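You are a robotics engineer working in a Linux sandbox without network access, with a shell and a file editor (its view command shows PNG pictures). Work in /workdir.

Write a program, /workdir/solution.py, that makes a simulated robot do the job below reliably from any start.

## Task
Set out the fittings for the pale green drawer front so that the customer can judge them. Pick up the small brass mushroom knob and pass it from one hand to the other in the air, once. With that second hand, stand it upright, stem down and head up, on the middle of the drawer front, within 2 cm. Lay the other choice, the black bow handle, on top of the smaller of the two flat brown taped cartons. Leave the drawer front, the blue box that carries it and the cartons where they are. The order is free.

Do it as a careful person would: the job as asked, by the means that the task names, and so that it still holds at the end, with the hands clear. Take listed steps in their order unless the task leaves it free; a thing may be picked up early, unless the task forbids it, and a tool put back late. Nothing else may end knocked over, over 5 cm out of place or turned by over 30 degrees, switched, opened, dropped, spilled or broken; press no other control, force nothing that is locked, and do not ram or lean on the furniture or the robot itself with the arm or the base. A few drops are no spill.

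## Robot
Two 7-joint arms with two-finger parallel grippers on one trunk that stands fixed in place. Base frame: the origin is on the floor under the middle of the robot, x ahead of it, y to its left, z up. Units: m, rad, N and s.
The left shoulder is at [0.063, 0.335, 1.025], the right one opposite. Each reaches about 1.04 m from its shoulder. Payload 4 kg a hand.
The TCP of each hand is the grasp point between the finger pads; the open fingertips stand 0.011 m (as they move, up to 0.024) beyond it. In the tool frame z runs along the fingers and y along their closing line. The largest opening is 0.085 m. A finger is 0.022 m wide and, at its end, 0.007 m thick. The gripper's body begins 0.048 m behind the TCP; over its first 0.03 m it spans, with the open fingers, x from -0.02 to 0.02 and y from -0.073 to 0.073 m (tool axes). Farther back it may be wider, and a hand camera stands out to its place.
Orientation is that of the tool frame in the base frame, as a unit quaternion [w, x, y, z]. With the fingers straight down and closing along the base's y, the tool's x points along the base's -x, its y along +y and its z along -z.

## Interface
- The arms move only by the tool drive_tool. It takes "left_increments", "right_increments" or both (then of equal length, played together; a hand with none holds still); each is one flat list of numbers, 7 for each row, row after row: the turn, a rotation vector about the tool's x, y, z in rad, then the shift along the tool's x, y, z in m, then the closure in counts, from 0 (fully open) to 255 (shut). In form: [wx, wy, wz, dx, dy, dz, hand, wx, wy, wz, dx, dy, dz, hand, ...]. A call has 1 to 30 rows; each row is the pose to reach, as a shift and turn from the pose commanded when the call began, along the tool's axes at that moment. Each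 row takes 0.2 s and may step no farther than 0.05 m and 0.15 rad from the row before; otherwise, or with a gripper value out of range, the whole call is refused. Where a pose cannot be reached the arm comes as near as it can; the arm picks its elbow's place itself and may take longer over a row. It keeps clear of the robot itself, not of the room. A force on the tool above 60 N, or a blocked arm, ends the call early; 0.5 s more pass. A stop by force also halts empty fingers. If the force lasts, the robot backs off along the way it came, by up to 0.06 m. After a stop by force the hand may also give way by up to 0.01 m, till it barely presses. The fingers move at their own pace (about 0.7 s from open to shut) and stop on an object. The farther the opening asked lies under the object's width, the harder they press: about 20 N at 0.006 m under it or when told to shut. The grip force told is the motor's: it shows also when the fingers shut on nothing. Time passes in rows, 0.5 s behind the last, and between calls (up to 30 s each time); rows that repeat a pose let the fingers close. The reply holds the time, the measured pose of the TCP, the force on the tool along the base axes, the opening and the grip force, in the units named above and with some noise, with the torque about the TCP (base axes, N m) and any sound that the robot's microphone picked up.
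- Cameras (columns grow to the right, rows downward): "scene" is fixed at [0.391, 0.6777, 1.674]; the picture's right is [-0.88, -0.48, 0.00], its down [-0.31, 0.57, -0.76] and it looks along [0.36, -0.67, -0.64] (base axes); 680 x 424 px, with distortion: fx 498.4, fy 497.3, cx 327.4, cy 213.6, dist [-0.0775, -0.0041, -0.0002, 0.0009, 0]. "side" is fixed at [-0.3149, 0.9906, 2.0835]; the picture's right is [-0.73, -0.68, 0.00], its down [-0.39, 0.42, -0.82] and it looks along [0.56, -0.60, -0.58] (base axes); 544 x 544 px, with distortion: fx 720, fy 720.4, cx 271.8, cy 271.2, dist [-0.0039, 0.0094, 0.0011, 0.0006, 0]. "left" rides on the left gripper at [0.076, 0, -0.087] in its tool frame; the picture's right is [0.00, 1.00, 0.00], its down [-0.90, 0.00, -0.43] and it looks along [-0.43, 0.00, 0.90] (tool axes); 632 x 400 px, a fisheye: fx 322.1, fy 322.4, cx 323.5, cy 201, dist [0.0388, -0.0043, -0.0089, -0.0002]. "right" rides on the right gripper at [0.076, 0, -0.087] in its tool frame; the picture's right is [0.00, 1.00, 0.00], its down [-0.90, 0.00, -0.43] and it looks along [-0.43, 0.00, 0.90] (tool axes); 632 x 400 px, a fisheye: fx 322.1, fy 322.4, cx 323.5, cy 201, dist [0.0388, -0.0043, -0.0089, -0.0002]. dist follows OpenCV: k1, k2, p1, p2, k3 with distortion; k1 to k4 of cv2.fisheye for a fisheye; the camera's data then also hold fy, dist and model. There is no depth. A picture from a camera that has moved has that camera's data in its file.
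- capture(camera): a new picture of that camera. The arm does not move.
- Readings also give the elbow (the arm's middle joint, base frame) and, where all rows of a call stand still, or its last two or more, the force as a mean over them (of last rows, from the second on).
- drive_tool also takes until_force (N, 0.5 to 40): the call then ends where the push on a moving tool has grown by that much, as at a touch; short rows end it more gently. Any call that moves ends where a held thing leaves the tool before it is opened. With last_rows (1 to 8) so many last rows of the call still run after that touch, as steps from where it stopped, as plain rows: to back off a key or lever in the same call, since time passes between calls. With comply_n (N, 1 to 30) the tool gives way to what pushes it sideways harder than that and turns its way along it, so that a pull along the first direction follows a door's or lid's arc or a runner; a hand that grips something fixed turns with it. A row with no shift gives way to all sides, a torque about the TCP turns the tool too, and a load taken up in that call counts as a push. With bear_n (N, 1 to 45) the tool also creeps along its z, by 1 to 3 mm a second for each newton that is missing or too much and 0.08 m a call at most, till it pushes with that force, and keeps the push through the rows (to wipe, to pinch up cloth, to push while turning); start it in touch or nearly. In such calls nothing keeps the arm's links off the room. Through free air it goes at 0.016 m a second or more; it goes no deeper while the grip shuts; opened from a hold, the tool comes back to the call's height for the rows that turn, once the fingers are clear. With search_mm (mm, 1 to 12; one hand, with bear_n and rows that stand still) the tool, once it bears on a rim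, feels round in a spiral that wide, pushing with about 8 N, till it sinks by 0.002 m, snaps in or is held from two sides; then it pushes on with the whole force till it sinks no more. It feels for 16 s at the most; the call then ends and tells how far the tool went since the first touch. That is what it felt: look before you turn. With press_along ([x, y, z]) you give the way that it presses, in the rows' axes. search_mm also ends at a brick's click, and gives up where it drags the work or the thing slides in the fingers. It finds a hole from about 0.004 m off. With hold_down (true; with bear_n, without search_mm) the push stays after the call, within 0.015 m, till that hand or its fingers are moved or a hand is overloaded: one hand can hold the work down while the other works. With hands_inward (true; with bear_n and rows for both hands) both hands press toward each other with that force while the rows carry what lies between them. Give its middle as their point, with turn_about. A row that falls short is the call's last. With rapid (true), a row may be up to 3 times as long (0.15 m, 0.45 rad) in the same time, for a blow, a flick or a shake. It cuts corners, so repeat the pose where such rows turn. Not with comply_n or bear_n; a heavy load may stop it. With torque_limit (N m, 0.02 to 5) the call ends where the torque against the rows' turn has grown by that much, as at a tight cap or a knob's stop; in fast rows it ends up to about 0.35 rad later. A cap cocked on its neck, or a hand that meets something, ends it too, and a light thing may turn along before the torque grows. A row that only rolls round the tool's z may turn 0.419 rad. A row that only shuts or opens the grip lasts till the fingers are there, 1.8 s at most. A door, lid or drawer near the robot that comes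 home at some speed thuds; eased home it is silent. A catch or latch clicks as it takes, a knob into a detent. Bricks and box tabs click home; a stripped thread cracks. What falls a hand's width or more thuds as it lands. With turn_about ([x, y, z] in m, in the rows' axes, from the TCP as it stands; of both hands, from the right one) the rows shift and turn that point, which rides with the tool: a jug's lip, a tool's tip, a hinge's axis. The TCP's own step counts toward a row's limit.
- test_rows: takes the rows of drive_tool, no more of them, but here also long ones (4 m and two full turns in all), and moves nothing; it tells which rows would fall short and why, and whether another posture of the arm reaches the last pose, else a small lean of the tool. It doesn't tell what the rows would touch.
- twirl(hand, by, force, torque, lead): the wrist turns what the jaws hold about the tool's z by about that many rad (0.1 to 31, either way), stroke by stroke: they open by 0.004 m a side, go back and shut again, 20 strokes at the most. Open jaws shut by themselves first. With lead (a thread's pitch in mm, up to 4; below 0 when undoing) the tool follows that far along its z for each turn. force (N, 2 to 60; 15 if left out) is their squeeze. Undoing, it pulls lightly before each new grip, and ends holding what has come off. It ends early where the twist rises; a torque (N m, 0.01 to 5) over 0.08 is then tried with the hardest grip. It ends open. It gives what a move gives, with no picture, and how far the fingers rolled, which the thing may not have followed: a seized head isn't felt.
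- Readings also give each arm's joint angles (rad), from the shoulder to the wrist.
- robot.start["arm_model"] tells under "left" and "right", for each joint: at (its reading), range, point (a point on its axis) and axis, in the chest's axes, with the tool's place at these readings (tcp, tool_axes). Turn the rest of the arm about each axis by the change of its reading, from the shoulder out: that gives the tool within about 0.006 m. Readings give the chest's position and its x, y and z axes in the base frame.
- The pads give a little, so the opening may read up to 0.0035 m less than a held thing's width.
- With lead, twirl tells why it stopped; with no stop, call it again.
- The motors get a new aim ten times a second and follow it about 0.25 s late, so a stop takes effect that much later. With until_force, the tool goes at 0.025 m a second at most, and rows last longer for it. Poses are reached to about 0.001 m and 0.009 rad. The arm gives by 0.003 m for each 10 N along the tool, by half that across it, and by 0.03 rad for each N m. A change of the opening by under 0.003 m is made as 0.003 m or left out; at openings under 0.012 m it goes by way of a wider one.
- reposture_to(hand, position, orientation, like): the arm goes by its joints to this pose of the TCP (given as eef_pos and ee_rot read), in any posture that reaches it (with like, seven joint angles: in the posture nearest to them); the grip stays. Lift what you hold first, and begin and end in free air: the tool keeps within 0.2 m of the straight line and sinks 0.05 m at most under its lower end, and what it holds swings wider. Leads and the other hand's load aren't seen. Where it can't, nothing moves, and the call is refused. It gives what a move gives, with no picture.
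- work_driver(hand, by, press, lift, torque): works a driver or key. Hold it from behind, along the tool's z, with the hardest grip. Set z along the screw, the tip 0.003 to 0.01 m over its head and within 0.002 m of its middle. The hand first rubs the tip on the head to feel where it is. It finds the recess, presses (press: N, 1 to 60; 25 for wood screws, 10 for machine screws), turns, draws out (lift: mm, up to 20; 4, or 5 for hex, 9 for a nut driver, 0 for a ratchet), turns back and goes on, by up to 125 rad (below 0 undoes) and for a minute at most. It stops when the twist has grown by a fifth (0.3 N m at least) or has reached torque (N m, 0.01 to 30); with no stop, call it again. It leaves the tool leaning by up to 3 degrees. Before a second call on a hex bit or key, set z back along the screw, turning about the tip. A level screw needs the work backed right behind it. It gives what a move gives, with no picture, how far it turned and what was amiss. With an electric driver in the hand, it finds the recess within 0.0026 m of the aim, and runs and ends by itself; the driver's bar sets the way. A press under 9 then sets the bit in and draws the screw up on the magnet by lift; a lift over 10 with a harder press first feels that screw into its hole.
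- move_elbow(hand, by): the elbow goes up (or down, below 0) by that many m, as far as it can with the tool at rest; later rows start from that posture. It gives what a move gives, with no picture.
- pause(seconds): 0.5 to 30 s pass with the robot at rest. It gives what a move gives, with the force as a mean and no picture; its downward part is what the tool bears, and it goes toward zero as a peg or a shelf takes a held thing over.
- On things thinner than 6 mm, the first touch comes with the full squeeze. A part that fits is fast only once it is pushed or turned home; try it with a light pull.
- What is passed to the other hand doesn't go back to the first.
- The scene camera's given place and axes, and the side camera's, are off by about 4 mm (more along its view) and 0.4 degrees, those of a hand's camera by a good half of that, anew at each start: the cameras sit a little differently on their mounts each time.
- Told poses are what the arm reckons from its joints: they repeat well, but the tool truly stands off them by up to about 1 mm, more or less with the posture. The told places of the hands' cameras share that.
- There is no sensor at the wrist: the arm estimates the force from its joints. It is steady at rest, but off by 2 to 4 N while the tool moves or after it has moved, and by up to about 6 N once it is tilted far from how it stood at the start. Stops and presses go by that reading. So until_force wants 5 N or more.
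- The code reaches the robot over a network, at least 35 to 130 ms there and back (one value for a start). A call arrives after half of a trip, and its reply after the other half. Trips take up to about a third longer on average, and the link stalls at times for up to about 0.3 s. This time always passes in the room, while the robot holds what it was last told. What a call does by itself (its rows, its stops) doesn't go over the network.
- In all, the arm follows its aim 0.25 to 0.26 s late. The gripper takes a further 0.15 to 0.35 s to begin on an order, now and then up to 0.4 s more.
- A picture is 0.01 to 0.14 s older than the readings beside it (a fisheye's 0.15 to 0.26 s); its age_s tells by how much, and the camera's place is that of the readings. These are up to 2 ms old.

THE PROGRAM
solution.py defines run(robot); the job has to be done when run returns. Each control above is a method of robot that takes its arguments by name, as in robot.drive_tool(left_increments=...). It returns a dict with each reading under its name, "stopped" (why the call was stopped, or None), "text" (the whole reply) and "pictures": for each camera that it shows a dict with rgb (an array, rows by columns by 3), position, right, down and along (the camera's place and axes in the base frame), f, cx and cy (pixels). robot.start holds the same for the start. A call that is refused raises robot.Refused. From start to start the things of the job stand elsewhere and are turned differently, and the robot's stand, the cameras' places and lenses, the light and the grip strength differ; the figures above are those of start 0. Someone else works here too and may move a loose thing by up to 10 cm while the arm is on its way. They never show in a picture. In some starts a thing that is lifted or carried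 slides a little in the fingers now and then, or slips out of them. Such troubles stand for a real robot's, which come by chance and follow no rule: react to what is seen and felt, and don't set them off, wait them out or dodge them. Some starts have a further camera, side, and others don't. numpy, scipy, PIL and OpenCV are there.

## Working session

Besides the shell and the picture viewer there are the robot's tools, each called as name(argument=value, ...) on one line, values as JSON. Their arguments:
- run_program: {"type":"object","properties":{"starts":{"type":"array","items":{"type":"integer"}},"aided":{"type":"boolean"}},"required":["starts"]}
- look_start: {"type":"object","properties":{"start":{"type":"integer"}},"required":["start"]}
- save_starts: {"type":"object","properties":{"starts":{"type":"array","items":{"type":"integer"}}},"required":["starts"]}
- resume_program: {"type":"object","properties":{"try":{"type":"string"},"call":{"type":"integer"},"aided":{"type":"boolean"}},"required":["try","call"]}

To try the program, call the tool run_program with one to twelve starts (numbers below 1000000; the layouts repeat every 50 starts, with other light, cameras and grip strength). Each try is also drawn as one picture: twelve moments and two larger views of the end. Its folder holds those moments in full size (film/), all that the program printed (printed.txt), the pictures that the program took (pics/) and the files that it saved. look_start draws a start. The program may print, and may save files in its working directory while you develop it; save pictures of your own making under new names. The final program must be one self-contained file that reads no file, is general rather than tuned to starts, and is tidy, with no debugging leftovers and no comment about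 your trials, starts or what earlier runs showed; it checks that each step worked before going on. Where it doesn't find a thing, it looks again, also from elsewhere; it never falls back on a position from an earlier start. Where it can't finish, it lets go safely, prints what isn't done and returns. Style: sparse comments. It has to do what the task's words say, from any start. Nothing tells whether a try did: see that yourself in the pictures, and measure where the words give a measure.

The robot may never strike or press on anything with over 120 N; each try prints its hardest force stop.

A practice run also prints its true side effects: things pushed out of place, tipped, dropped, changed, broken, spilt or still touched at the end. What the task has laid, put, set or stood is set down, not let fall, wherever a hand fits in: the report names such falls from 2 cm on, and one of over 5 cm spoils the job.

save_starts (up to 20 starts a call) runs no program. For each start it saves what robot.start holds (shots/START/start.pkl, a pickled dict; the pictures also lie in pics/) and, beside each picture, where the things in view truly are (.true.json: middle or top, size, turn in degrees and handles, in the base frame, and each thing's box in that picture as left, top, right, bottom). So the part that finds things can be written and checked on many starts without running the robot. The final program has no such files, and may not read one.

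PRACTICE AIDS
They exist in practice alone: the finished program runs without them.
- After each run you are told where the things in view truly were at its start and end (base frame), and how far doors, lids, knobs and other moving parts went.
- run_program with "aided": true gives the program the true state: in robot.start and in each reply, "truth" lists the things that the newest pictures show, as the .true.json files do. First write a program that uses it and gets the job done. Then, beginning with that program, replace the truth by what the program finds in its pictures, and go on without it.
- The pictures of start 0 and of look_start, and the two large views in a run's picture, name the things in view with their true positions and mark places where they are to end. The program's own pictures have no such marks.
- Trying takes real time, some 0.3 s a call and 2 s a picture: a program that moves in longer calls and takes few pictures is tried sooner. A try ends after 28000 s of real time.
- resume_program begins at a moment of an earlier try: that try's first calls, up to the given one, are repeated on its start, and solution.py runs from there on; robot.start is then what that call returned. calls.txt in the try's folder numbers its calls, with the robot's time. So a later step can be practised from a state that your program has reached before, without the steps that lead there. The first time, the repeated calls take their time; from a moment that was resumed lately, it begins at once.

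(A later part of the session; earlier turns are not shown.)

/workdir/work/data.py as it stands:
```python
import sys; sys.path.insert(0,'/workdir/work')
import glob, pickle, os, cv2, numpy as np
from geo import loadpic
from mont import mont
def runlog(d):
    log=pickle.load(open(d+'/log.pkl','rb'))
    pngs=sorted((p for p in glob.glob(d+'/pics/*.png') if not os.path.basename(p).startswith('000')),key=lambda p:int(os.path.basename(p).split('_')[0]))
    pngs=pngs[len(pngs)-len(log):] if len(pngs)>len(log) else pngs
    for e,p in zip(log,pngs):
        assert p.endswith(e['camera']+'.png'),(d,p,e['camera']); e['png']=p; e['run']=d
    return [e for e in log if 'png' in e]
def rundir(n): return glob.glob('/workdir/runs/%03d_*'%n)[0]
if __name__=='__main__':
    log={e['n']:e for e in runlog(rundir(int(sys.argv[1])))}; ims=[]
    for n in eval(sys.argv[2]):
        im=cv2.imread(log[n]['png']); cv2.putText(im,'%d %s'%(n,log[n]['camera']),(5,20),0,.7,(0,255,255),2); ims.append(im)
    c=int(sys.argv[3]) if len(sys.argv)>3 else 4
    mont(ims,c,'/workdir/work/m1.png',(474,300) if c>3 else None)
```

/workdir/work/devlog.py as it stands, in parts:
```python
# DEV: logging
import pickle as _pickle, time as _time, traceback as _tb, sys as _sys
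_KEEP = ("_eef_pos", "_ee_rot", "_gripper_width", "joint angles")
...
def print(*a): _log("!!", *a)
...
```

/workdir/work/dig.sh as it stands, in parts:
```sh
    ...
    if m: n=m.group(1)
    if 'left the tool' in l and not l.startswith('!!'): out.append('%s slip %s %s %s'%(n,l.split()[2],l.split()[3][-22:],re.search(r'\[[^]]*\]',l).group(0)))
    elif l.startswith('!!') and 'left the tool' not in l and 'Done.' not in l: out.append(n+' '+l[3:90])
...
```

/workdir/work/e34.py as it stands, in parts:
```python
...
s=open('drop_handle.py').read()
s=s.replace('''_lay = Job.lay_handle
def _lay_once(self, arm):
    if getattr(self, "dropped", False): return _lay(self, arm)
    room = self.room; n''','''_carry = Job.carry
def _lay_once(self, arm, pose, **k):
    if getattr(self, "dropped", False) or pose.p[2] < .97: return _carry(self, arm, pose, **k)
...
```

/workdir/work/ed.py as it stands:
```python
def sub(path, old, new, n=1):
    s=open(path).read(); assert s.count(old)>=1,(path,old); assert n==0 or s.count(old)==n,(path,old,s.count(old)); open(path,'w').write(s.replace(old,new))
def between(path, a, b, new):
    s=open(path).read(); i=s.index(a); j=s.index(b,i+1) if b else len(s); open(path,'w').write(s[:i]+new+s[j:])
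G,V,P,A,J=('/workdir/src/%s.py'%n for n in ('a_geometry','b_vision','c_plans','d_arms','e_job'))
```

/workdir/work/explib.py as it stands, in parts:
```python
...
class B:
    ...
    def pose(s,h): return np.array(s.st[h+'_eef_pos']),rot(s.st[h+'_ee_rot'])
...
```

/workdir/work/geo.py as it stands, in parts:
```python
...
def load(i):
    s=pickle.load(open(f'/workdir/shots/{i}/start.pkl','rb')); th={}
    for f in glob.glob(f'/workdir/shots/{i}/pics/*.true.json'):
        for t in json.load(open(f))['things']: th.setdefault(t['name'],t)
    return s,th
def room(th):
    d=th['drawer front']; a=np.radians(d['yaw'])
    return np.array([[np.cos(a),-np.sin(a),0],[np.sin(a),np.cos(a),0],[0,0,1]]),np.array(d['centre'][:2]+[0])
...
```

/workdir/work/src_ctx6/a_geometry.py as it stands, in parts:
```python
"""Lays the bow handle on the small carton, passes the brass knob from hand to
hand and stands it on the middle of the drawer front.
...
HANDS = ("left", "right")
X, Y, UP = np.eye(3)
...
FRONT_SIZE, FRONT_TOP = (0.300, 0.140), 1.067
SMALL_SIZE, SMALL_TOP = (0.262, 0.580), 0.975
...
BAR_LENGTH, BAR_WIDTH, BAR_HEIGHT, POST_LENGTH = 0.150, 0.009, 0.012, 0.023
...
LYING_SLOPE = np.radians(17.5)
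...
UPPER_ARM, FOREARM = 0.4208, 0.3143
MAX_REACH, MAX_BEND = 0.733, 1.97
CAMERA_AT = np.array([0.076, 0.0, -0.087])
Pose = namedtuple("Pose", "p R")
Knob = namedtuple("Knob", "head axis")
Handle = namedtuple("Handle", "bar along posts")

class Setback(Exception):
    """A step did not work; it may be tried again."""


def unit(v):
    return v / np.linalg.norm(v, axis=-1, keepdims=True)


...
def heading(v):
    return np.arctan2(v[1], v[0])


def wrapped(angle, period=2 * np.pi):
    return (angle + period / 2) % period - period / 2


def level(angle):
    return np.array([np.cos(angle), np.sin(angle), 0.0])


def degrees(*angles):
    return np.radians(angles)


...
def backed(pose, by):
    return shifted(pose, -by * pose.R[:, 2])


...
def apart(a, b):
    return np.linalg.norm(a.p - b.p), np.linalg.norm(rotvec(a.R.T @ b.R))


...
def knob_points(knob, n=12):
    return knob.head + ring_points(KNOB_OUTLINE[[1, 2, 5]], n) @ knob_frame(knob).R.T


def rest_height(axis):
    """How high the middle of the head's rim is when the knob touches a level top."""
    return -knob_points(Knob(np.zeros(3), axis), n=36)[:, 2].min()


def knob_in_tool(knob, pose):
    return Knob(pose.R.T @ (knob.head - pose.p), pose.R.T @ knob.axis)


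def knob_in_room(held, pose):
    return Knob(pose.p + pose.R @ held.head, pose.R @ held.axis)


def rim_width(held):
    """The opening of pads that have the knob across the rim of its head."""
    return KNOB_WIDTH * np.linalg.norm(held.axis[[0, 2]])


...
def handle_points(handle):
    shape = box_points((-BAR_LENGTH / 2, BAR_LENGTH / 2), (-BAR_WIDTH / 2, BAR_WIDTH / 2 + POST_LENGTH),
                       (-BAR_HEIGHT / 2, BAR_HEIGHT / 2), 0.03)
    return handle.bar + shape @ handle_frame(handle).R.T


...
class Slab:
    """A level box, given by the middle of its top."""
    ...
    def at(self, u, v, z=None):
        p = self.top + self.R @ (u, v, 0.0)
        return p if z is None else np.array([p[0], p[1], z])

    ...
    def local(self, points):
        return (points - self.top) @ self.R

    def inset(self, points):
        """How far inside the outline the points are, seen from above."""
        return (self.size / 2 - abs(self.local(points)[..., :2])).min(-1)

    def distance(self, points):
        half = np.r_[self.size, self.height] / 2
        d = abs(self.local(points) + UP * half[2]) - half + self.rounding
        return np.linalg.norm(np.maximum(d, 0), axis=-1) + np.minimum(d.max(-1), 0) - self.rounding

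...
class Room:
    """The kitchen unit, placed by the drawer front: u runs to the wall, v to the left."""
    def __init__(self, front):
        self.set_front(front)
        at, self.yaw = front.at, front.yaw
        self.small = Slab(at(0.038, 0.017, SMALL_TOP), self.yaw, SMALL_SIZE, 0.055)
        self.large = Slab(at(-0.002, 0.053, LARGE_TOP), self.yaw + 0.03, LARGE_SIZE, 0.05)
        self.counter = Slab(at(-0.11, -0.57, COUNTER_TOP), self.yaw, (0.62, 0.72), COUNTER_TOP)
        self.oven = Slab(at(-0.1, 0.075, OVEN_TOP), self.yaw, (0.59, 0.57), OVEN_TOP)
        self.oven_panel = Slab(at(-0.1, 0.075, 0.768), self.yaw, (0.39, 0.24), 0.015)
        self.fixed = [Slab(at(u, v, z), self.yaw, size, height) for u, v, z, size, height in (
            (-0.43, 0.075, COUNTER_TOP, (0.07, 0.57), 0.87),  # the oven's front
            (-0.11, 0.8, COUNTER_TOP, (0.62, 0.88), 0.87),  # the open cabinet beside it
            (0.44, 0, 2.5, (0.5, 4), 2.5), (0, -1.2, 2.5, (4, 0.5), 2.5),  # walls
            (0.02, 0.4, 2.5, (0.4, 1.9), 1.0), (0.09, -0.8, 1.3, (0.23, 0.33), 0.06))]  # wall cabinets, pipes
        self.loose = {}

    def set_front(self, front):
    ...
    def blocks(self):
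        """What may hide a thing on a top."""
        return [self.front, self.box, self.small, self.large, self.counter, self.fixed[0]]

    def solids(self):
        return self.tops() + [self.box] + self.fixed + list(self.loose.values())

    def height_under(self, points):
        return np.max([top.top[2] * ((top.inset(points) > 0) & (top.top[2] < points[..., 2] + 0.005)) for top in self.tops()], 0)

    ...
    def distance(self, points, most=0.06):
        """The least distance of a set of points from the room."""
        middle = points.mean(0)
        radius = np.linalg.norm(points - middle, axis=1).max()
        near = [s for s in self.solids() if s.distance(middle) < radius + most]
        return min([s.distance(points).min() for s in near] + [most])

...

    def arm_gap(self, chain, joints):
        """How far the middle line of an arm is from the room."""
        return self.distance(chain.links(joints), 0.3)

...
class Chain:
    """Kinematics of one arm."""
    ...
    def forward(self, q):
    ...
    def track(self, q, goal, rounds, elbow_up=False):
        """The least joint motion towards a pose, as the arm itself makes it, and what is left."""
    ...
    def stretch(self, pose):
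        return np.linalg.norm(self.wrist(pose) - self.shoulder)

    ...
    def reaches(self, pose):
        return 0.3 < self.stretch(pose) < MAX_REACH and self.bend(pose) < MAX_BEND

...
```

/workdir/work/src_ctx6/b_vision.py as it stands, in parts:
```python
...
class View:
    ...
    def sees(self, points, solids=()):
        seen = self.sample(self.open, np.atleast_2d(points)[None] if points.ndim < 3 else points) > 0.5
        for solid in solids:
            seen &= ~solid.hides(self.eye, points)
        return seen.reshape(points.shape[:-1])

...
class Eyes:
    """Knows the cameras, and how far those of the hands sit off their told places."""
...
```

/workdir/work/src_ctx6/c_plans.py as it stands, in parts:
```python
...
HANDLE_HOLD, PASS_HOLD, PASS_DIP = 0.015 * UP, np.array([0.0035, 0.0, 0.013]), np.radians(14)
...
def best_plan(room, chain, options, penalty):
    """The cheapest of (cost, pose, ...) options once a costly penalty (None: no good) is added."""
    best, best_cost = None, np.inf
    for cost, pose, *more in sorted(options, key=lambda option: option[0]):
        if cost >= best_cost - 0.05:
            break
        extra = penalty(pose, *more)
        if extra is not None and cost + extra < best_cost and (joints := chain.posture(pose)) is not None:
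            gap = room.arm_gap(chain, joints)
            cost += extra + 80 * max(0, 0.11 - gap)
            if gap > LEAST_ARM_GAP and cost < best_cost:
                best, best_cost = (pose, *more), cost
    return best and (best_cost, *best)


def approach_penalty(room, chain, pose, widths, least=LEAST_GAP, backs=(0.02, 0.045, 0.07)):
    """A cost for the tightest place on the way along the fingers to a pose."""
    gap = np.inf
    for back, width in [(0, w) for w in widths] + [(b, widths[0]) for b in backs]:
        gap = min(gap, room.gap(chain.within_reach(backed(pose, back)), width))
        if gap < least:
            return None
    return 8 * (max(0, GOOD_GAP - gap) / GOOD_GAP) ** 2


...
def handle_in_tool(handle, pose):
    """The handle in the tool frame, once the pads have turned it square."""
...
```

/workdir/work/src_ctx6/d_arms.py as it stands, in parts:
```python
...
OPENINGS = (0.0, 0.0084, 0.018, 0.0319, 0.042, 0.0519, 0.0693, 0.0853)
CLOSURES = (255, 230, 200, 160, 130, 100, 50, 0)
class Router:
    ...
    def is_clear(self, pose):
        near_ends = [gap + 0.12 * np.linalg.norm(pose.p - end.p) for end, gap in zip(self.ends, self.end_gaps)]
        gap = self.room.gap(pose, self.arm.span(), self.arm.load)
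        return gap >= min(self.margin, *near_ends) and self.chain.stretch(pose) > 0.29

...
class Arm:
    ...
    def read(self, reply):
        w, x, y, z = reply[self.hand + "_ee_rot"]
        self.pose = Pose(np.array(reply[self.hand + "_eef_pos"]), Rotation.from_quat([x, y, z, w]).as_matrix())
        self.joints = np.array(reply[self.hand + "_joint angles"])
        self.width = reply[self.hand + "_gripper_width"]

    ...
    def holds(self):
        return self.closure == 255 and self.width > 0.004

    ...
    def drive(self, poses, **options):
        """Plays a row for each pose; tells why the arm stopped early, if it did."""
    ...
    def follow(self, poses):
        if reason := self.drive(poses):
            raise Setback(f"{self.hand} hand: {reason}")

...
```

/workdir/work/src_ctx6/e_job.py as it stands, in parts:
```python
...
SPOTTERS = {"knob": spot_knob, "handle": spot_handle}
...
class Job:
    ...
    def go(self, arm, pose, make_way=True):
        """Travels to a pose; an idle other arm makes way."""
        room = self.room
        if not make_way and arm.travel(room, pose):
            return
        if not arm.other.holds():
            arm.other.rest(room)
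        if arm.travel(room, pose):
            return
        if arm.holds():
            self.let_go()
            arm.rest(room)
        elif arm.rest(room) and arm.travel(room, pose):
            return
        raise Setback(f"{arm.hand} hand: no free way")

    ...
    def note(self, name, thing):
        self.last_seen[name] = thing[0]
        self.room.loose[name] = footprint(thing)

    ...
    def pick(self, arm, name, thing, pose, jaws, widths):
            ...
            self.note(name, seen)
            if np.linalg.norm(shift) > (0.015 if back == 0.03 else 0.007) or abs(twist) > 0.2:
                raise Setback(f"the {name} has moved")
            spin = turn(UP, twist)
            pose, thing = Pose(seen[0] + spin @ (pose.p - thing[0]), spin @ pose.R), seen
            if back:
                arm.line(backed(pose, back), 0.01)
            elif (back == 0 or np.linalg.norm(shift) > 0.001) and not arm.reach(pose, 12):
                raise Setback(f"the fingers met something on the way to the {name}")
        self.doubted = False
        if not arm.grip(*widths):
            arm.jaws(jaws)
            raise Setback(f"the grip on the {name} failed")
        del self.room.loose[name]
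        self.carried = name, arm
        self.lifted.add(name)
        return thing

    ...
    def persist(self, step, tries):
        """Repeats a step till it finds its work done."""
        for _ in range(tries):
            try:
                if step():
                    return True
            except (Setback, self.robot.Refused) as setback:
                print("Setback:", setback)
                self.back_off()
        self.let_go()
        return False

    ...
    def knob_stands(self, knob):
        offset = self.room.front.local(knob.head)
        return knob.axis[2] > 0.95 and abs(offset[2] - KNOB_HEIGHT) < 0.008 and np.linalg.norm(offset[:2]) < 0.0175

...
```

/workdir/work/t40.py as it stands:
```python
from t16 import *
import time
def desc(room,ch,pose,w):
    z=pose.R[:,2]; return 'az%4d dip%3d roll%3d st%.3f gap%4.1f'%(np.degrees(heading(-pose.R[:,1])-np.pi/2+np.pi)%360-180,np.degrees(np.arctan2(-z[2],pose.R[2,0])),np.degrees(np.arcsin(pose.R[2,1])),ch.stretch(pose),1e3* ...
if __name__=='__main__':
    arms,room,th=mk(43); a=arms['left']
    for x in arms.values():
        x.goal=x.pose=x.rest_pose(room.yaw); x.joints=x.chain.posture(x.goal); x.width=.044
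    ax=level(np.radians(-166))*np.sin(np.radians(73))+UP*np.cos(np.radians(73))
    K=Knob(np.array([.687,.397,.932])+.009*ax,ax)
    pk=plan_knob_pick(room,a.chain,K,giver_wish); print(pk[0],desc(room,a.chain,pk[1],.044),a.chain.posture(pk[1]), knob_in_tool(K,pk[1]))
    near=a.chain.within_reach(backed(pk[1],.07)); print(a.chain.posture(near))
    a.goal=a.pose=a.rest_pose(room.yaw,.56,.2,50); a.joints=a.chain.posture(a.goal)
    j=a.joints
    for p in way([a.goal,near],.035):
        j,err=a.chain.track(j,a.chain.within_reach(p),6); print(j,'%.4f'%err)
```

```bash
cd /workdir/work; cat > e40.py <<'E'
from ed import *
sub(G,'''class Setback(Exception):
    """A step did not work; it may be tried again."""
''','''class Setback(Exception):
    """A step did not work; it may be tried again, if need be without the pose that was to blame."""

    def __init__(self, reason, pose=None):
        super().__init__(reason)
        self.pose = pose
''')
sub(G,'''        self.loose = {}
''','''        self.loose, self.failed = {}, []
''')
sub(G,'''    def arm_gap(self, chain, joints):''','''    def misgiving(self, pose):
        """A cost for a pose that is much like one that did not work."""
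        return 6 * sum(np.linalg.norm(pose.p - p) < 0.09 and np.trace(pose.R.T @ R) > 2.88 for p, R in self.failed)

    def arm_gap(self, chain, joints):''')
sub(P,'''    best, best_cost = None, np.inf
    for cost, pose, *more in sorted(''','''    best, best_cost = None, np.inf
    options = [(cost + room.misgiving(pose), pose, *more) for cost, pose, *more in options]
    for cost, pose, *more in sorted(''')
sub(P,'''    gap = np.inf
    for back, width in''','''    if chain.stretch(backed(pose, backs[-1])) < MIN_REACH:
        return None
    gap = np.inf
    for back, width in''')
sub(G,'MAX_REACH, MAX_BEND = 0.733, 1.97','MIN_REACH, MAX_REACH, MAX_BEND = 0.3, 0.733, 1.97')
sub(G,'return 0.3 < self.stretch(pose)','return MIN_REACH < self.stretch(pose)')
sub(A,'self.chain.stretch(pose) > 0.29','self.chain.stretch(pose) > MIN_REACH - 0.01')
sub(A,'''        if reason := self.drive(poses):
            raise Setback(f"{self.hand} hand: {reason}")''','''        held = self.holds()
        if reason := self.drive(poses):
            raise Setback(f"{self.hand} hand: {reason}", poses[-1] if held == self.holds() else None)''')
sub(J,'raise Setback(f"{arm.hand} hand: no free way")','raise Setback(f"{arm.hand} hand: no free way", pose)')
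sub(J,'raise Setback(f"the fingers met something on the way to the {name}")','raise Setback(f"the fingers met something on the way to the {name}", pose)')
sub(J,'raise Setback(f"the grip on the {name} failed")','raise Setback(f"the grip on the {name} failed", pose)')
sub(J,'''                print("Setback:", setback)
''','''                print("Setback:", setback)
                if pose := getattr(setback, "pose", None):
                    self.room.failed.append(pose)
''')
E
python3 e40.py; python3 t40.py | head -2; cat vis.py | head -50; sed -n 1,30p geo.py
```

```text
8.74674974790158 az-166 dip119 roll  0 st0.498 gap 6.9 [-0.179  0.52  -0.179  1.659  0.411  0.485  2.625] Knob(head=array([0.001, 0.   , 0.012]), axis=array([ 0.682,  0.   , -0.731]))
[-0.152  0.372 -0.149  1.675  0.289  0.602  2.726]
import sys,time; sys.path.insert(0,'/workdir/work')
from data import *
from geo import load
exec(open('/workdir/src/a_geometry.py').read()+open('/workdir/src/b_vision.py').read()+open('/workdir/src/c_plans.py').read())
np.set_printoptions(linewidth=200,suppress=True,precision=3)
class A:
    def __init__(s,r,h):
        w,x,y,z=r[h+'_ee_rot']; s.hand=h; s.pose=Pose(np.array(r[h+'_eef_pos']),Rotation.from_quat([x,y,z,w]).as_matrix()); s.width=r[h+'_gripper_width']
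@lru_cache(None)
def eyes_of(d):
    pics={p.split('000_')[1][:-4]:loadpic(p) for p in glob.glob(d+'/pics/000_*.png')}
    n=int(d.split('start')[1]); s,th=load(n%50)
    if os.path.exists(d+'/start.pkl'): s=pickle.load(open(d+'/start.pkl','rb'))
    else: assert n<50
    return Eyes(dict(s,pictures=pics or s['pictures']),[A(s,h) for h in HANDS]),th
def view_of(e):
    pic=loadpic(e['png']); ey,th=eyes_of(e['run'])
    return ey.hand_view(pic,A(e,e['camera'])) if e['camera'] in HANDS else View(pic)
def thing(e,name):
    t=[t for t in e['truth'] or [] if t['name']==name]; return t[0] if t else None
def true_room(d):
    D=eyes_of(d)[1]['drawer front']; return Room(Slab((*D['centre'][:2],FRONT_TOP),np.radians(D['yaw']),FRONT_SIZE,.018))
def entries(*pats):
    return [e for p in pats for d in sorted(glob.glob('/workdir/runs/%s*'%p)) if os.path.exists(d+'/log.pkl') for e in runlog(d)]
def crop(e,v,at,size,contours=(),px=210,text=''):
    im=cv2.imread(e['png']); c=v.project(at); h=v.pixels(size,at); sc=px/(2*h)
    M=np.array([[sc,0,px/2-sc*c[0]],[0,sc,px/2-sc*c[1]]]); im=cv2.warpAffine(im,M,(px,px),flags=cv2.INTER_CUBIC)
    im=np.clip(im*(1.0 if im.mean()>90 else 90/max(im.mean(),30)),0,255).astype(np.uint8)
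    for ct in contours:
        for p,s in zip(v.project(ct.points),ct.sides): cv2.circle(im,tuple(np.rint((M@[*p,1])*16).astype(int).tolist()),12,(255,255,0) if s else (255,0,255),-1,cv2.LINE_AA,4)
    cv2.putText(im,'%s:%d %s'%(e['run'].split('runs/')[1].replace('_start','/'),e['n'],text),(2,12),0,.38,(0,255,255),1); return im
def true_handle(t):
    a=level(np.radians(t['yaw'])); n=np.cross(UP,a); return Handle(np.array(t['centre'])-.0115*n,a,n)
import numpy as np, cv2, pickle, json, glob
def project(pic, P):
    P=np.asarray(P,float); d=P-pic['position']
    x,y,z=d@pic['right'],d@pic['down'],d@pic['along']
    k=pic['dist']
    if pic['model']=='fisheye':
        r=np.maximum(np.hypot(x,y),1e-9); t=np.arctan2(r,z); t2=t*t
        s=t*(1+t2*(k[0]+t2*(k[1]+t2*(k[2]+t2*k[3]))))/r
        a,b=x*s,y*s
    else:
        z=np.maximum(z,1e-6); x,y=x/z,y/z; r2=x*x+y*y
        s=1+r2*(k[0]+r2*(k[1]+r2*k[4]))
        a=x*s+2*k[2]*x*y+k[3]*(r2+2*x*x); b=y*s+k[2]*(r2+2*y*y)+2*k[3]*x*y
    return np.stack([pic['cx']+pic['f']*a,pic['cy']+pic['fy']*b],-1)
def rays(pic, uv):
    uv=np.asarray(uv,float); a=(uv[...,0]-pic['cx'])/pic['f']; b=(uv[...,1]-pic['cy'])/pic['fy']; k=pic['dist']
    if pic['model']=='fisheye':
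        r=np.maximum(np.hypot(a,b),1e-9); t=r.copy()
        for _ in range(8):
            t2=t*t; t=r/(1+t2*(k[0]+t2*(k[1]+t2*(k[2]+t2*k[3]))))
        x,y,z=a/r*np.sin(t),b/r*np.sin(t),np.cos(t)
    else:
        x,y=a,b
        for _ in range(8):
            r2=x*x+y*y; s=1+r2*(k[0]+r2*(k[1]+r2*k[4]))
            x,y=(a-2*k[2]*x*y-k[3]*(r2+2*x*x))/s,(b-k[2]*(r2+2*y*y)-2*k[3]*x*y)/s
        z=np.ones_like(x)
    d=x[...,None]*pic['right']+y[...,None]*pic['down']+z[...,None]*pic['along']
    return d/np.linalg.norm(d,axis=-1,keepdims=True)
def load(i):
```

```bash
cd /workdir/work; cat > kin.py <<'E'
"""Kinematic stand-in for the robot: tests the planning logic with the knob in odd places. usage: kin.py mode seed0 seed1 [v]"""
import sys,time,os; sys.path.insert(0,'/workdir/work')
from geo import load
exec(''.join(open('/workdir/src/%s.py'%n).read() for n in ('a_geometry','b_vision','c_plans','d_arms','e_job')))
np.set_printoptions(linewidth=200,suppress=True,precision=3)
VERB=len(sys.argv)>4
def desc(pose):
    z=pose.R[:,2]; return 'az%4d dip%3d roll%3d'%(np.degrees(heading(-pose.R[:,1])-np.pi/2+np.pi)%360-180,np.degrees(np.arctan2(-z[2],pose.R[2,0])),np.degrees(np.arcsin(pose.R[2,1])))
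class Fake:
    class Refused(Exception): pass
    def __init__(s,n,rng,slip):
        s.start,th=load(n); D=th['drawer front']; s.rng=rng; s.slip=slip
        s.room=Room(Slab((*D['centre'][:2],FRONT_TOP),np.radians(D['yaw']),FRONT_SIZE,.018))
        s.ch={h:Chain(s.start,h) for h in HANDS}; s.q={h:np.array(s.start[h+'_joint angles']) for h in HANDS}
        s.pose={h:s.ch[h].forward(s.q[h])[0] for h in HANDS}; s.cmd=dict(s.pose); s.w={h:.085 for h in HANDS}
        s.knob=Knob(np.array(th['brass knob']['centre'])+.009*UP,UP); s.grips={}; s.calls=0; s.worst=(1,''); s.worst_arm=1; s.slips=0; s.picks=0
        t=th['bow handle']; a=level(np.radians(t['yaw'])); nn=np.cross(UP,a); s.handle=Handle(np.array(t['centre'])-.0115*nn,a,nn); s.hgrip={}
    def reply(s,stopped=None):
        r={'stopped':stopped}; s.calls+=1
        for h in HANDS:
            x,y,z,w=Rotation.from_matrix(s.pose[h].R).as_quat(); r.update({h+'_ee_rot':[w,x,y,z],h+'_eef_pos':s.pose[h].p,h+'_joint angles':s.q[h],h+'_gripper_width':s.w[h]})
        return r
    def pause(s,seconds): return s.reply()
    def capture(s,camera): return {'pictures':{camera:s.start['pictures'][camera]}}
    def reposture_to(s,hand,position,orientation,like):
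        s.q[hand]=np.array(like); s.pose[hand]=s.cmd[hand]=s.ch[hand].forward(s.q[hand])[0]; return s.reply()
    def move_elbow(s,hand,by):
        s.q[hand]=s.ch[hand].track(s.ch[hand].track(s.q[hand],s.pose[hand],25,True)[0],s.pose[hand],20)[0]; return s.reply()
    def fits(s,k):
        P=knob_points(k); return k.head[2]>.7 and min(b.distance(P).min() for b in s.room.solids())>-.0005 and s.room.height_under((k.head-.006*k.axis)*(1,1,0)+UP*(P[:,2].min()))>P[:,2].min()-.002
    def rest_at(s,p,axis):
        z=s.room.height_under(p); return Knob(np.r_[p[:2],z+rest_height(axis)],axis)
    def random_axis(s):
        r=s.rng.random(); return UP if r<.2 else -UP if r<.45 else level(s.rng.uniform(-4,4))*np.cos(LYING_SLOPE)+UP*np.sin(LYING_SLOPE)
    def land(s):
        k=s.knob; fall=knob_points(k)[:,2].min()-s.room.height_under(k.head)
        for i in range(200):
            if fall<.025 and i==0:
                ax=UP if k.axis[2]>.9 else -UP if k.axis[2]<-.8 else level(heading(k.axis))*np.cos(LYING_SLOPE)+UP*np.sin(LYING_SLOPE); p=k.head
            else: ax=s.random_axis(); p=k.head+np.r_[s.rng.normal(0,.15*fall+.001*i,2),0]
            if s.fits(n:=s.rest_at(p,ax)): break
        s.knob=n
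        if VERB: _p('   landed, fall %.3f'%fall,s.room.front.local(n.head),n.axis)
    def hland(s):
        h=s.handle; fall=handle_points(h)[:,2].min()-s.room.height_under(h.bar)
        for i in range(400):
            j=max(0,fall-.012)*.2+.0005*i; a=level(heading(h.along)+s.rng.normal(0,8*j)); n=np.cross(UP,a); n*=np.sign(n@h.posts+1e-9)
            p=h.bar+np.r_[s.rng.normal(0,j,2),0]; p[2]=s.room.height_under(p)+BAR_HEIGHT/2; new=Handle(p,a,n)
            if p[2]>.7 and min(b.distance(handle_points(new)).min() for b in s.room.solids())>-.0005 and s.room.height_under(p+.01*n)>p[2]-.008: break
        s.handle=new
        if VERB: _p('   handle landed, fall %.3f'%fall,s.room.front.local(p),np.degrees(heading(a)))
    def drive_tool(s,left_increments=None,right_increments=None,until_force=None):
        h='left' if left_increments else 'right'; rows=np.reshape(left_increments or right_increments,(-1,7)); p0,R0=s.cmd[h]; stopped=None
        for row in rows:
            goal=Pose(p0+R0@row[3:6],R0@Rotation.from_rotvec(row[:3]).as_matrix()); moved=max(apart(goal,s.cmd[h]))>1e-4; s.cmd[h]=goal
            q,err=s.ch[h].track(s.q[h],goal,10); pose=s.ch[h].forward(q)[0]
            if until_force and h in s.grips and (P:=knob_points(k:=knob_in_room(s.grips[h],pose)))[:,2].min()<s.room.height_under(k.head)-.001: stopped='force'; s.cmd[h]=s.pose[h]; break
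            s.q[h],s.pose[h]=q,pose
            want=float(np.interp(-row[6],[-c for c in CLOSURES],OPENINGS))
            if h in s.grips: s.knob=knob_in_room(s.grips[h],pose)
            if h in s.hgrip: g=s.hgrip[h]; s.handle=Handle(pose.p+pose.R@g.bar,pose.R@g.along,pose.R@g.posts)
            if h in s.grips and want>s.w[h]:
                del s.grips[h]
                if not s.grips: s.land()
            if h in s.hgrip and want>s.w[h]: del s.hgrip[h]; s.hland()
            if h not in s.grips and h not in s.hgrip:
                k=knob_in_tool(s.knob,pose); d=pose.p+pose.R@HANDLE_HOLD-s.handle.bar
                if want<.02<s.w[h] and abs(k.head[0])<.02 and abs(k.head[1])<.012 and -.01<k.head[2]<.028:
                    ax=k.axis if abs(k.axis[1])>.5 else unit(k.axis*(1,0,1)); s.grips[h]=k=Knob(k.head*(1,0,1),ax); s.w[h]=max(rim_width(k),.026); s.picks+=1
                    if VERB: _p('   %s grips'%h,desc(pose),k.head,k.axis,s.q[h].round(1))
                elif want<.005<s.w[h] and np.linalg.norm(np.cross(d,s.handle.along))<.012 and abs(d@s.handle.along)<.07:
                    s.hgrip[h]=handle_in_tool(s.handle,pose); s.w[h]=.009; s.picks+=1
                    if VERB: _p('   %s grips handle'%h,desc(pose),s.q[h].round(1))
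                else: s.w[h]=want
            g=s.room.gap(pose,round(max(.002,s.w[h]),3))
            if g<s.worst[0]: s.worst=(g,[f.name for f in __import__('traceback').extract_stack()[-6:-2]])
            s.worst_arm=min(s.worst_arm,s.room.arm_gap(s.ch[h],q))
            if moved and not until_force and s.rng.random()<s.slip:
                if list(s.grips)==[h]: s.grips.clear(); s.land()
                elif h in s.hgrip: s.hgrip.clear(); s.hland()
                else: continue
                s.w[h]=0; s.slips+=1; stopped='left the tool'; s.cmd[h]=pose; break
        return s.reply(stopped)
F=None
Eyes.mount=lambda self,view,pose,width: Pose(pose.R.T@(view.eye-pose.p),pose.R.T@view.axes)
find_front=lambda views: F.room.front
measured=lambda view,slab,*a: slab
def _seen(view,P,least): return view.sees(P,F.room.blocks()).mean()>least and np.linalg.norm(P[0]-view.eye)<(.8 if view.fisheye else 1.2)
def spot_knob(view,room,guess=None): return F.knob if not F.grips and _seen(view,knob_points(F.knob),.25 if guess else .45) and (guess is None or np.linalg.norm(guess.head-F.knob.head)<.02) else None
def spot_handle(view,room,guess=None,second=None): return F.handle if _seen(view,handle_points(F.handle),.3 if guess else .6) and (guess is None or np.linalg.norm(guess.bar-F.handle.bar)<.02) else None
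spot_held_knob=lambda view,room,guess: knob_in_tool(F.knob,view.pose)
SPOTTERS.update(knob=spot_knob,handle=spot_handle)
_p=print; MSG=[]
def print(*a):
    MSG.append(' '.join(map(str,a))[9:45])
    if VERB: _p(*a)
AREAS={'left':(-.09,.16,.08,.30),'ledge':(-.165,-.10,-.15,.37),'end':(-.16,.16,.31,.38),'under':(-.095,-.05,-.12,.12),'right':(-.09,.1,-.25,-.08),'front':(-.145,.145,-.065,.065),'oven':(-.36,-.17,-.18,.33)}
def trial(mode,seed):
    global F
    rng=np.random.default_rng(seed); n=seed%50; F=Fake(n,rng,.012 if mode in('slip','hslip') else 0); MSG.clear(); t0=time.time(); room=F.room; area=''
    job=Job(F)
    if mode[0]!='h':
        a=level(room.yaw+.15); F.handle=Handle(room.front.at(.04,-.19,SMALL_TOP+.006),a,np.cross(UP,a))
    job.persist(job.survey,2)
    if mode[0]=='h':
        ok=job.persist(job.handle_step,12); where=room.front.local(F.handle.bar); ok=ok and room.small.inset(handle_points(F.handle)).min()>0
        _p(seed,'L%d'%n,'OK  ' if ok else 'FAIL',where[:2],'yaw%4d'%np.degrees(heading(F.handle.along)-room.yaw),'picks',F.picks,'slips',F.slips,'calls',F.calls,'gap %.1f arm %.0f'%(1e3*F.worst[0],1e3*F.worst_arm),'t%.0f'%(time.time()-t0),[m for m in dict.fromkeys(MSG) if 'left the' not in m],flush=True); return
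    job.note('handle',F.handle)
    if mode!='slip':
        names=['left','ledge','ledge','end','under','front','oven'] if mode=='giver' else ['left','ledge','under','right','front','front','oven']
        if os.environ.get('AREA'): names=os.environ['AREA'].split(',')
        area=rng.choice(names); u0,u1,v0,v1=AREAS[area]
        for i in range(1000):
            F.knob=F.rest_at(room.front.at(rng.uniform(u0,u1),rng.uniform(v0,v1),1.08 if area=='front' else 1.0),F.random_axis())
            if F.fits(F.knob) and np.linalg.norm(np.cross(F.knob.head-F.handle.bar,F.handle.along))>.04: break
        job.giver=job.arms[n==29]; job.passed=mode=='taker'; job.lifted.add('knob'); job.last_seen['knob']=F.knob.head; job.room.loose.pop('knob',None)
    k0=F.knob; ok=job.persist(job.knob_step,25) and job.knob_stands(F.knob) and job.persist(job.clear_hands,3); k=k0 if ok else F.knob
    _p(seed,'L%d'%n,'OK  ' if ok else 'FAIL',area,room.front.local(k.head),'up' if k.axis[2]>.9 else 'inv' if k.axis[2]<-.9 else 'ly%d'%np.degrees(wrapped(heading(k.axis)-room.yaw)),'P' if job.passed else '','picks',F.picks,'slips',F.slips,'calls',F.calls,'gap %.1f arm %.0f'%(1e3*F.worst[0],1e3*F.worst_arm),F.worst[1] if F.worst[0]<0 else '','t%.0f'%(time.time()-t0),[m for m in dict.fromkeys(MSG) if 'left the' not in m],flush=True)
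if __name__=='__main__':
    for seed in range(int(sys.argv[2]),int(sys.argv[3])): trial(sys.argv[1],seed)
E
export OMP_NUM_THREADS=1; (timeout 500 python3 kin.py giver 0 20 > o1.txt 2>&1 &  timeout 500 python3 kin.py taker 100 120 > o2.txt 2>&1; wait); cat o1.txt o2.txt | cut -c1-220
```

```text
0 L0 OK   end [ 0.073  0.322 -0.132] ly19 P picks 5 slips 0 calls 68 gap -7.7 arm 113 ['pick_knob', 'pick', 'reach', 'touch'] t10 []
1 L1 OK   left [ 0.098  0.198 -0.088] inv P picks 3 slips 0 calls 44 gap 5.5 arm 121  t6 []
2 L2 OK   front [ 0.049 -0.01   0.015] ly-145 P picks 2 slips 0 calls 34 gap 6.1 arm 110  t4 []
3 L3 OK   ledge [-0.127  0.234 -0.132] ly-98 P picks 2 slips 0 calls 37 gap 3.8 arm 110  t5 []
4 L4 OK   left [ 0.018  0.254 -0.077] ly-59 P picks 4 slips 0 calls 64 gap 5.4 arm 119  t9 []
5 L5 OK   ledge [-0.133  0.202 -0.125] up P picks 2 slips 0 calls 32 gap 9.6 arm 148  t4 []
6 L6 OK   under [-0.06  -0.108 -0.088] inv P picks 3 slips 0 calls 54 gap -6.8 arm 122 ['set_down', 'carry', 'line', 'follow'] t11 []
7 L7 OK   ledge [-0.148  0.081 -0.132] ly24 P picks 4 slips 0 calls 67 gap 5.6 arm 112  t10 []
8 L8 OK   ledge [-0.152  0.273 -0.143] inv P picks 2 slips 0 calls 32 gap 6.0 arm 173  t4 []
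9 L9 OK   under [-0.058  0.116 -0.077] ly-84 P picks 4 slips 0 calls 63 gap 5.5 arm 109  t10 []
10 L10 OK   oven [-0.203  0.296 -0.292] up P picks 3 slips 0 calls 45 gap 9.0 arm 109  t7 []
11 L11 OK   oven [-0.263  0.158 -0.295] inv P picks 2 slips 0 calls 33 gap 6.0 arm 147  t5 []
12 L12 OK   ledge [-0.165  0.132 -0.277] up P picks 3 slips 0 calls 43 gap 4.6 arm 94  t7 []
13 L13 FAIL under [-0.09  -0.066 -0.077] ly101  picks 0 slips 0 calls 176 gap 8.4 arm 223  t50 ['the knob is not where it was']
14 L14 OK   oven [-0.28   0.161 -0.277] up P picks 2 slips 0 calls 33 gap 9.6 arm 112  t5 []
15 L15 OK   end [-0.154  0.372 -0.143] inv P picks 2 slips 0 calls 32 gap 6.0 arm 170  t4 []
16 L16 OK   left [-0.044  0.233 -0.07 ] up P picks 3 slips 0 calls 44 gap 9.8 arm 94  t7 []
17 L17 OK   under [-0.087 -0.08  -0.077] ly30 P picks 5 slips 0 calls 83 gap 3.4 arm 106  t40 ['left hand: no free way']
18 L18 OK   under [-0.052 -0.114 -0.077] ly79 P picks 4 slips 0 calls 63 gap 5.9 arm 133  t9 []
19 L19 OK   ledge [-0.119  0.172 -0.143] inv P picks 2 slips 0 calls 38 gap 6.0 arm 134  t6 ['the knob is not where it was']
100 L0 OK   ledge [-0.126  0.128 -0.132] ly0 P picks 2 slips 0 calls 34 gap 5.6 arm 150  t4 []
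101 L1 FAIL front [0.089 0.024 0.015] ly144 P picks 0 slips 0 calls 25 gap 59.1 arm 116  t8 ['the knob is out of reach']
102 L2 OK   front [0.011 0.055 0.015] ly-166 P picks 2 slips 0 calls 34 gap 6.1 arm 112  t5 []
103 L3 FAIL left [ 0.15   0.148 -0.07 ] up P picks 0 slips 0 calls 25 gap 35.5 arm 147  t10 ['the knob is out of reach']
104 L4 OK   under [-0.073 -0.032 -0.088] inv P picks 2 slips 0 calls 40 gap -3.9 arm 150 ['set_down', 'carry', 'line', 'follow'] t19 ['the knob is not where it was']
105 L5 OK   ledge [-0.144  0.117 -0.132] ly-2 P picks 2 slips 0 calls 34 gap 5.6 arm 150  t4 []
106 L6 OK   ledge [-0.162  0.221 -0.143] inv P picks 2 slips 0 calls 37 gap 6.2 arm 116  t5 []
107 L7 OK   under [-0.082 -0.044 -0.07 ] up P picks 1 slips 0 calls 22 gap -2.4 arm 171 ['set_down', 'carry', 'line', 'follow'] t3 []
108 L8 OK   under [-0.089  0.12  -0.07 ] up P picks 1 slips 0 calls 22 gap -0.7 arm 178 ['set_down', 'carry', 'line', 'follow'] t3 []
109 L9 FAIL under [-0.086  0.062 -0.077] ly-149 P picks 0 slips 0 calls 319 gap 12.5 arm 223  t59 ['the knob is not where it was']
110 L10 OK   front [-0.003  0.018  0.004] inv P picks 3 slips 0 calls 51 gap 6.2 arm 116  t42 ['right hand: no free way']
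111 L11 OK   right [ 0.046 -0.237 -0.088] inv P picks 2 slips 0 calls 36 gap 6.2 arm 183  t18 []
112 L12 FAIL front [-0.006 -0.005  0.022] up P picks 2 slips 0 calls 37 gap 6.0 arm 163  t83 ['left hand: no free way']
113 L13 OK   left [-0.02   0.24  -0.077] ly136 P picks 2 slips 0 calls 38 gap 6.0 arm 113  t5 []
114 L14 OK   ledge [-0.129 -0.063 -0.143] inv P picks 2 slips 0 calls 33 gap 6.2 arm 141  t17 []
115 L15 OK   left [ 0.018  0.228 -0.077] ly161 P picks 2 slips 0 calls 35 gap 6.0 arm 112  t24 []
116 L16 OK   front [-0.053 -0.042  0.015] ly-158 P picks 2 slips 0 calls 50 gap 6.2 arm 106  t13 []
117 L17 FAIL left [ 0.121  0.226 -0.088] inv P picks 0 slips 0 calls 25 gap 45.4 arm 181  t8 ['the knob is out of reach']
118 L18 OK   ledge [-0.134  0.167 -0.132] ly47 P picks 2 slips 0 calls 34 gap 5.6 arm 150  t4 []
119 L19 OK   right [-0.074 -0.139 -0.07 ] up P picks 1 slips 0 calls 21 gap 10.5 arm 185  t3 []
```

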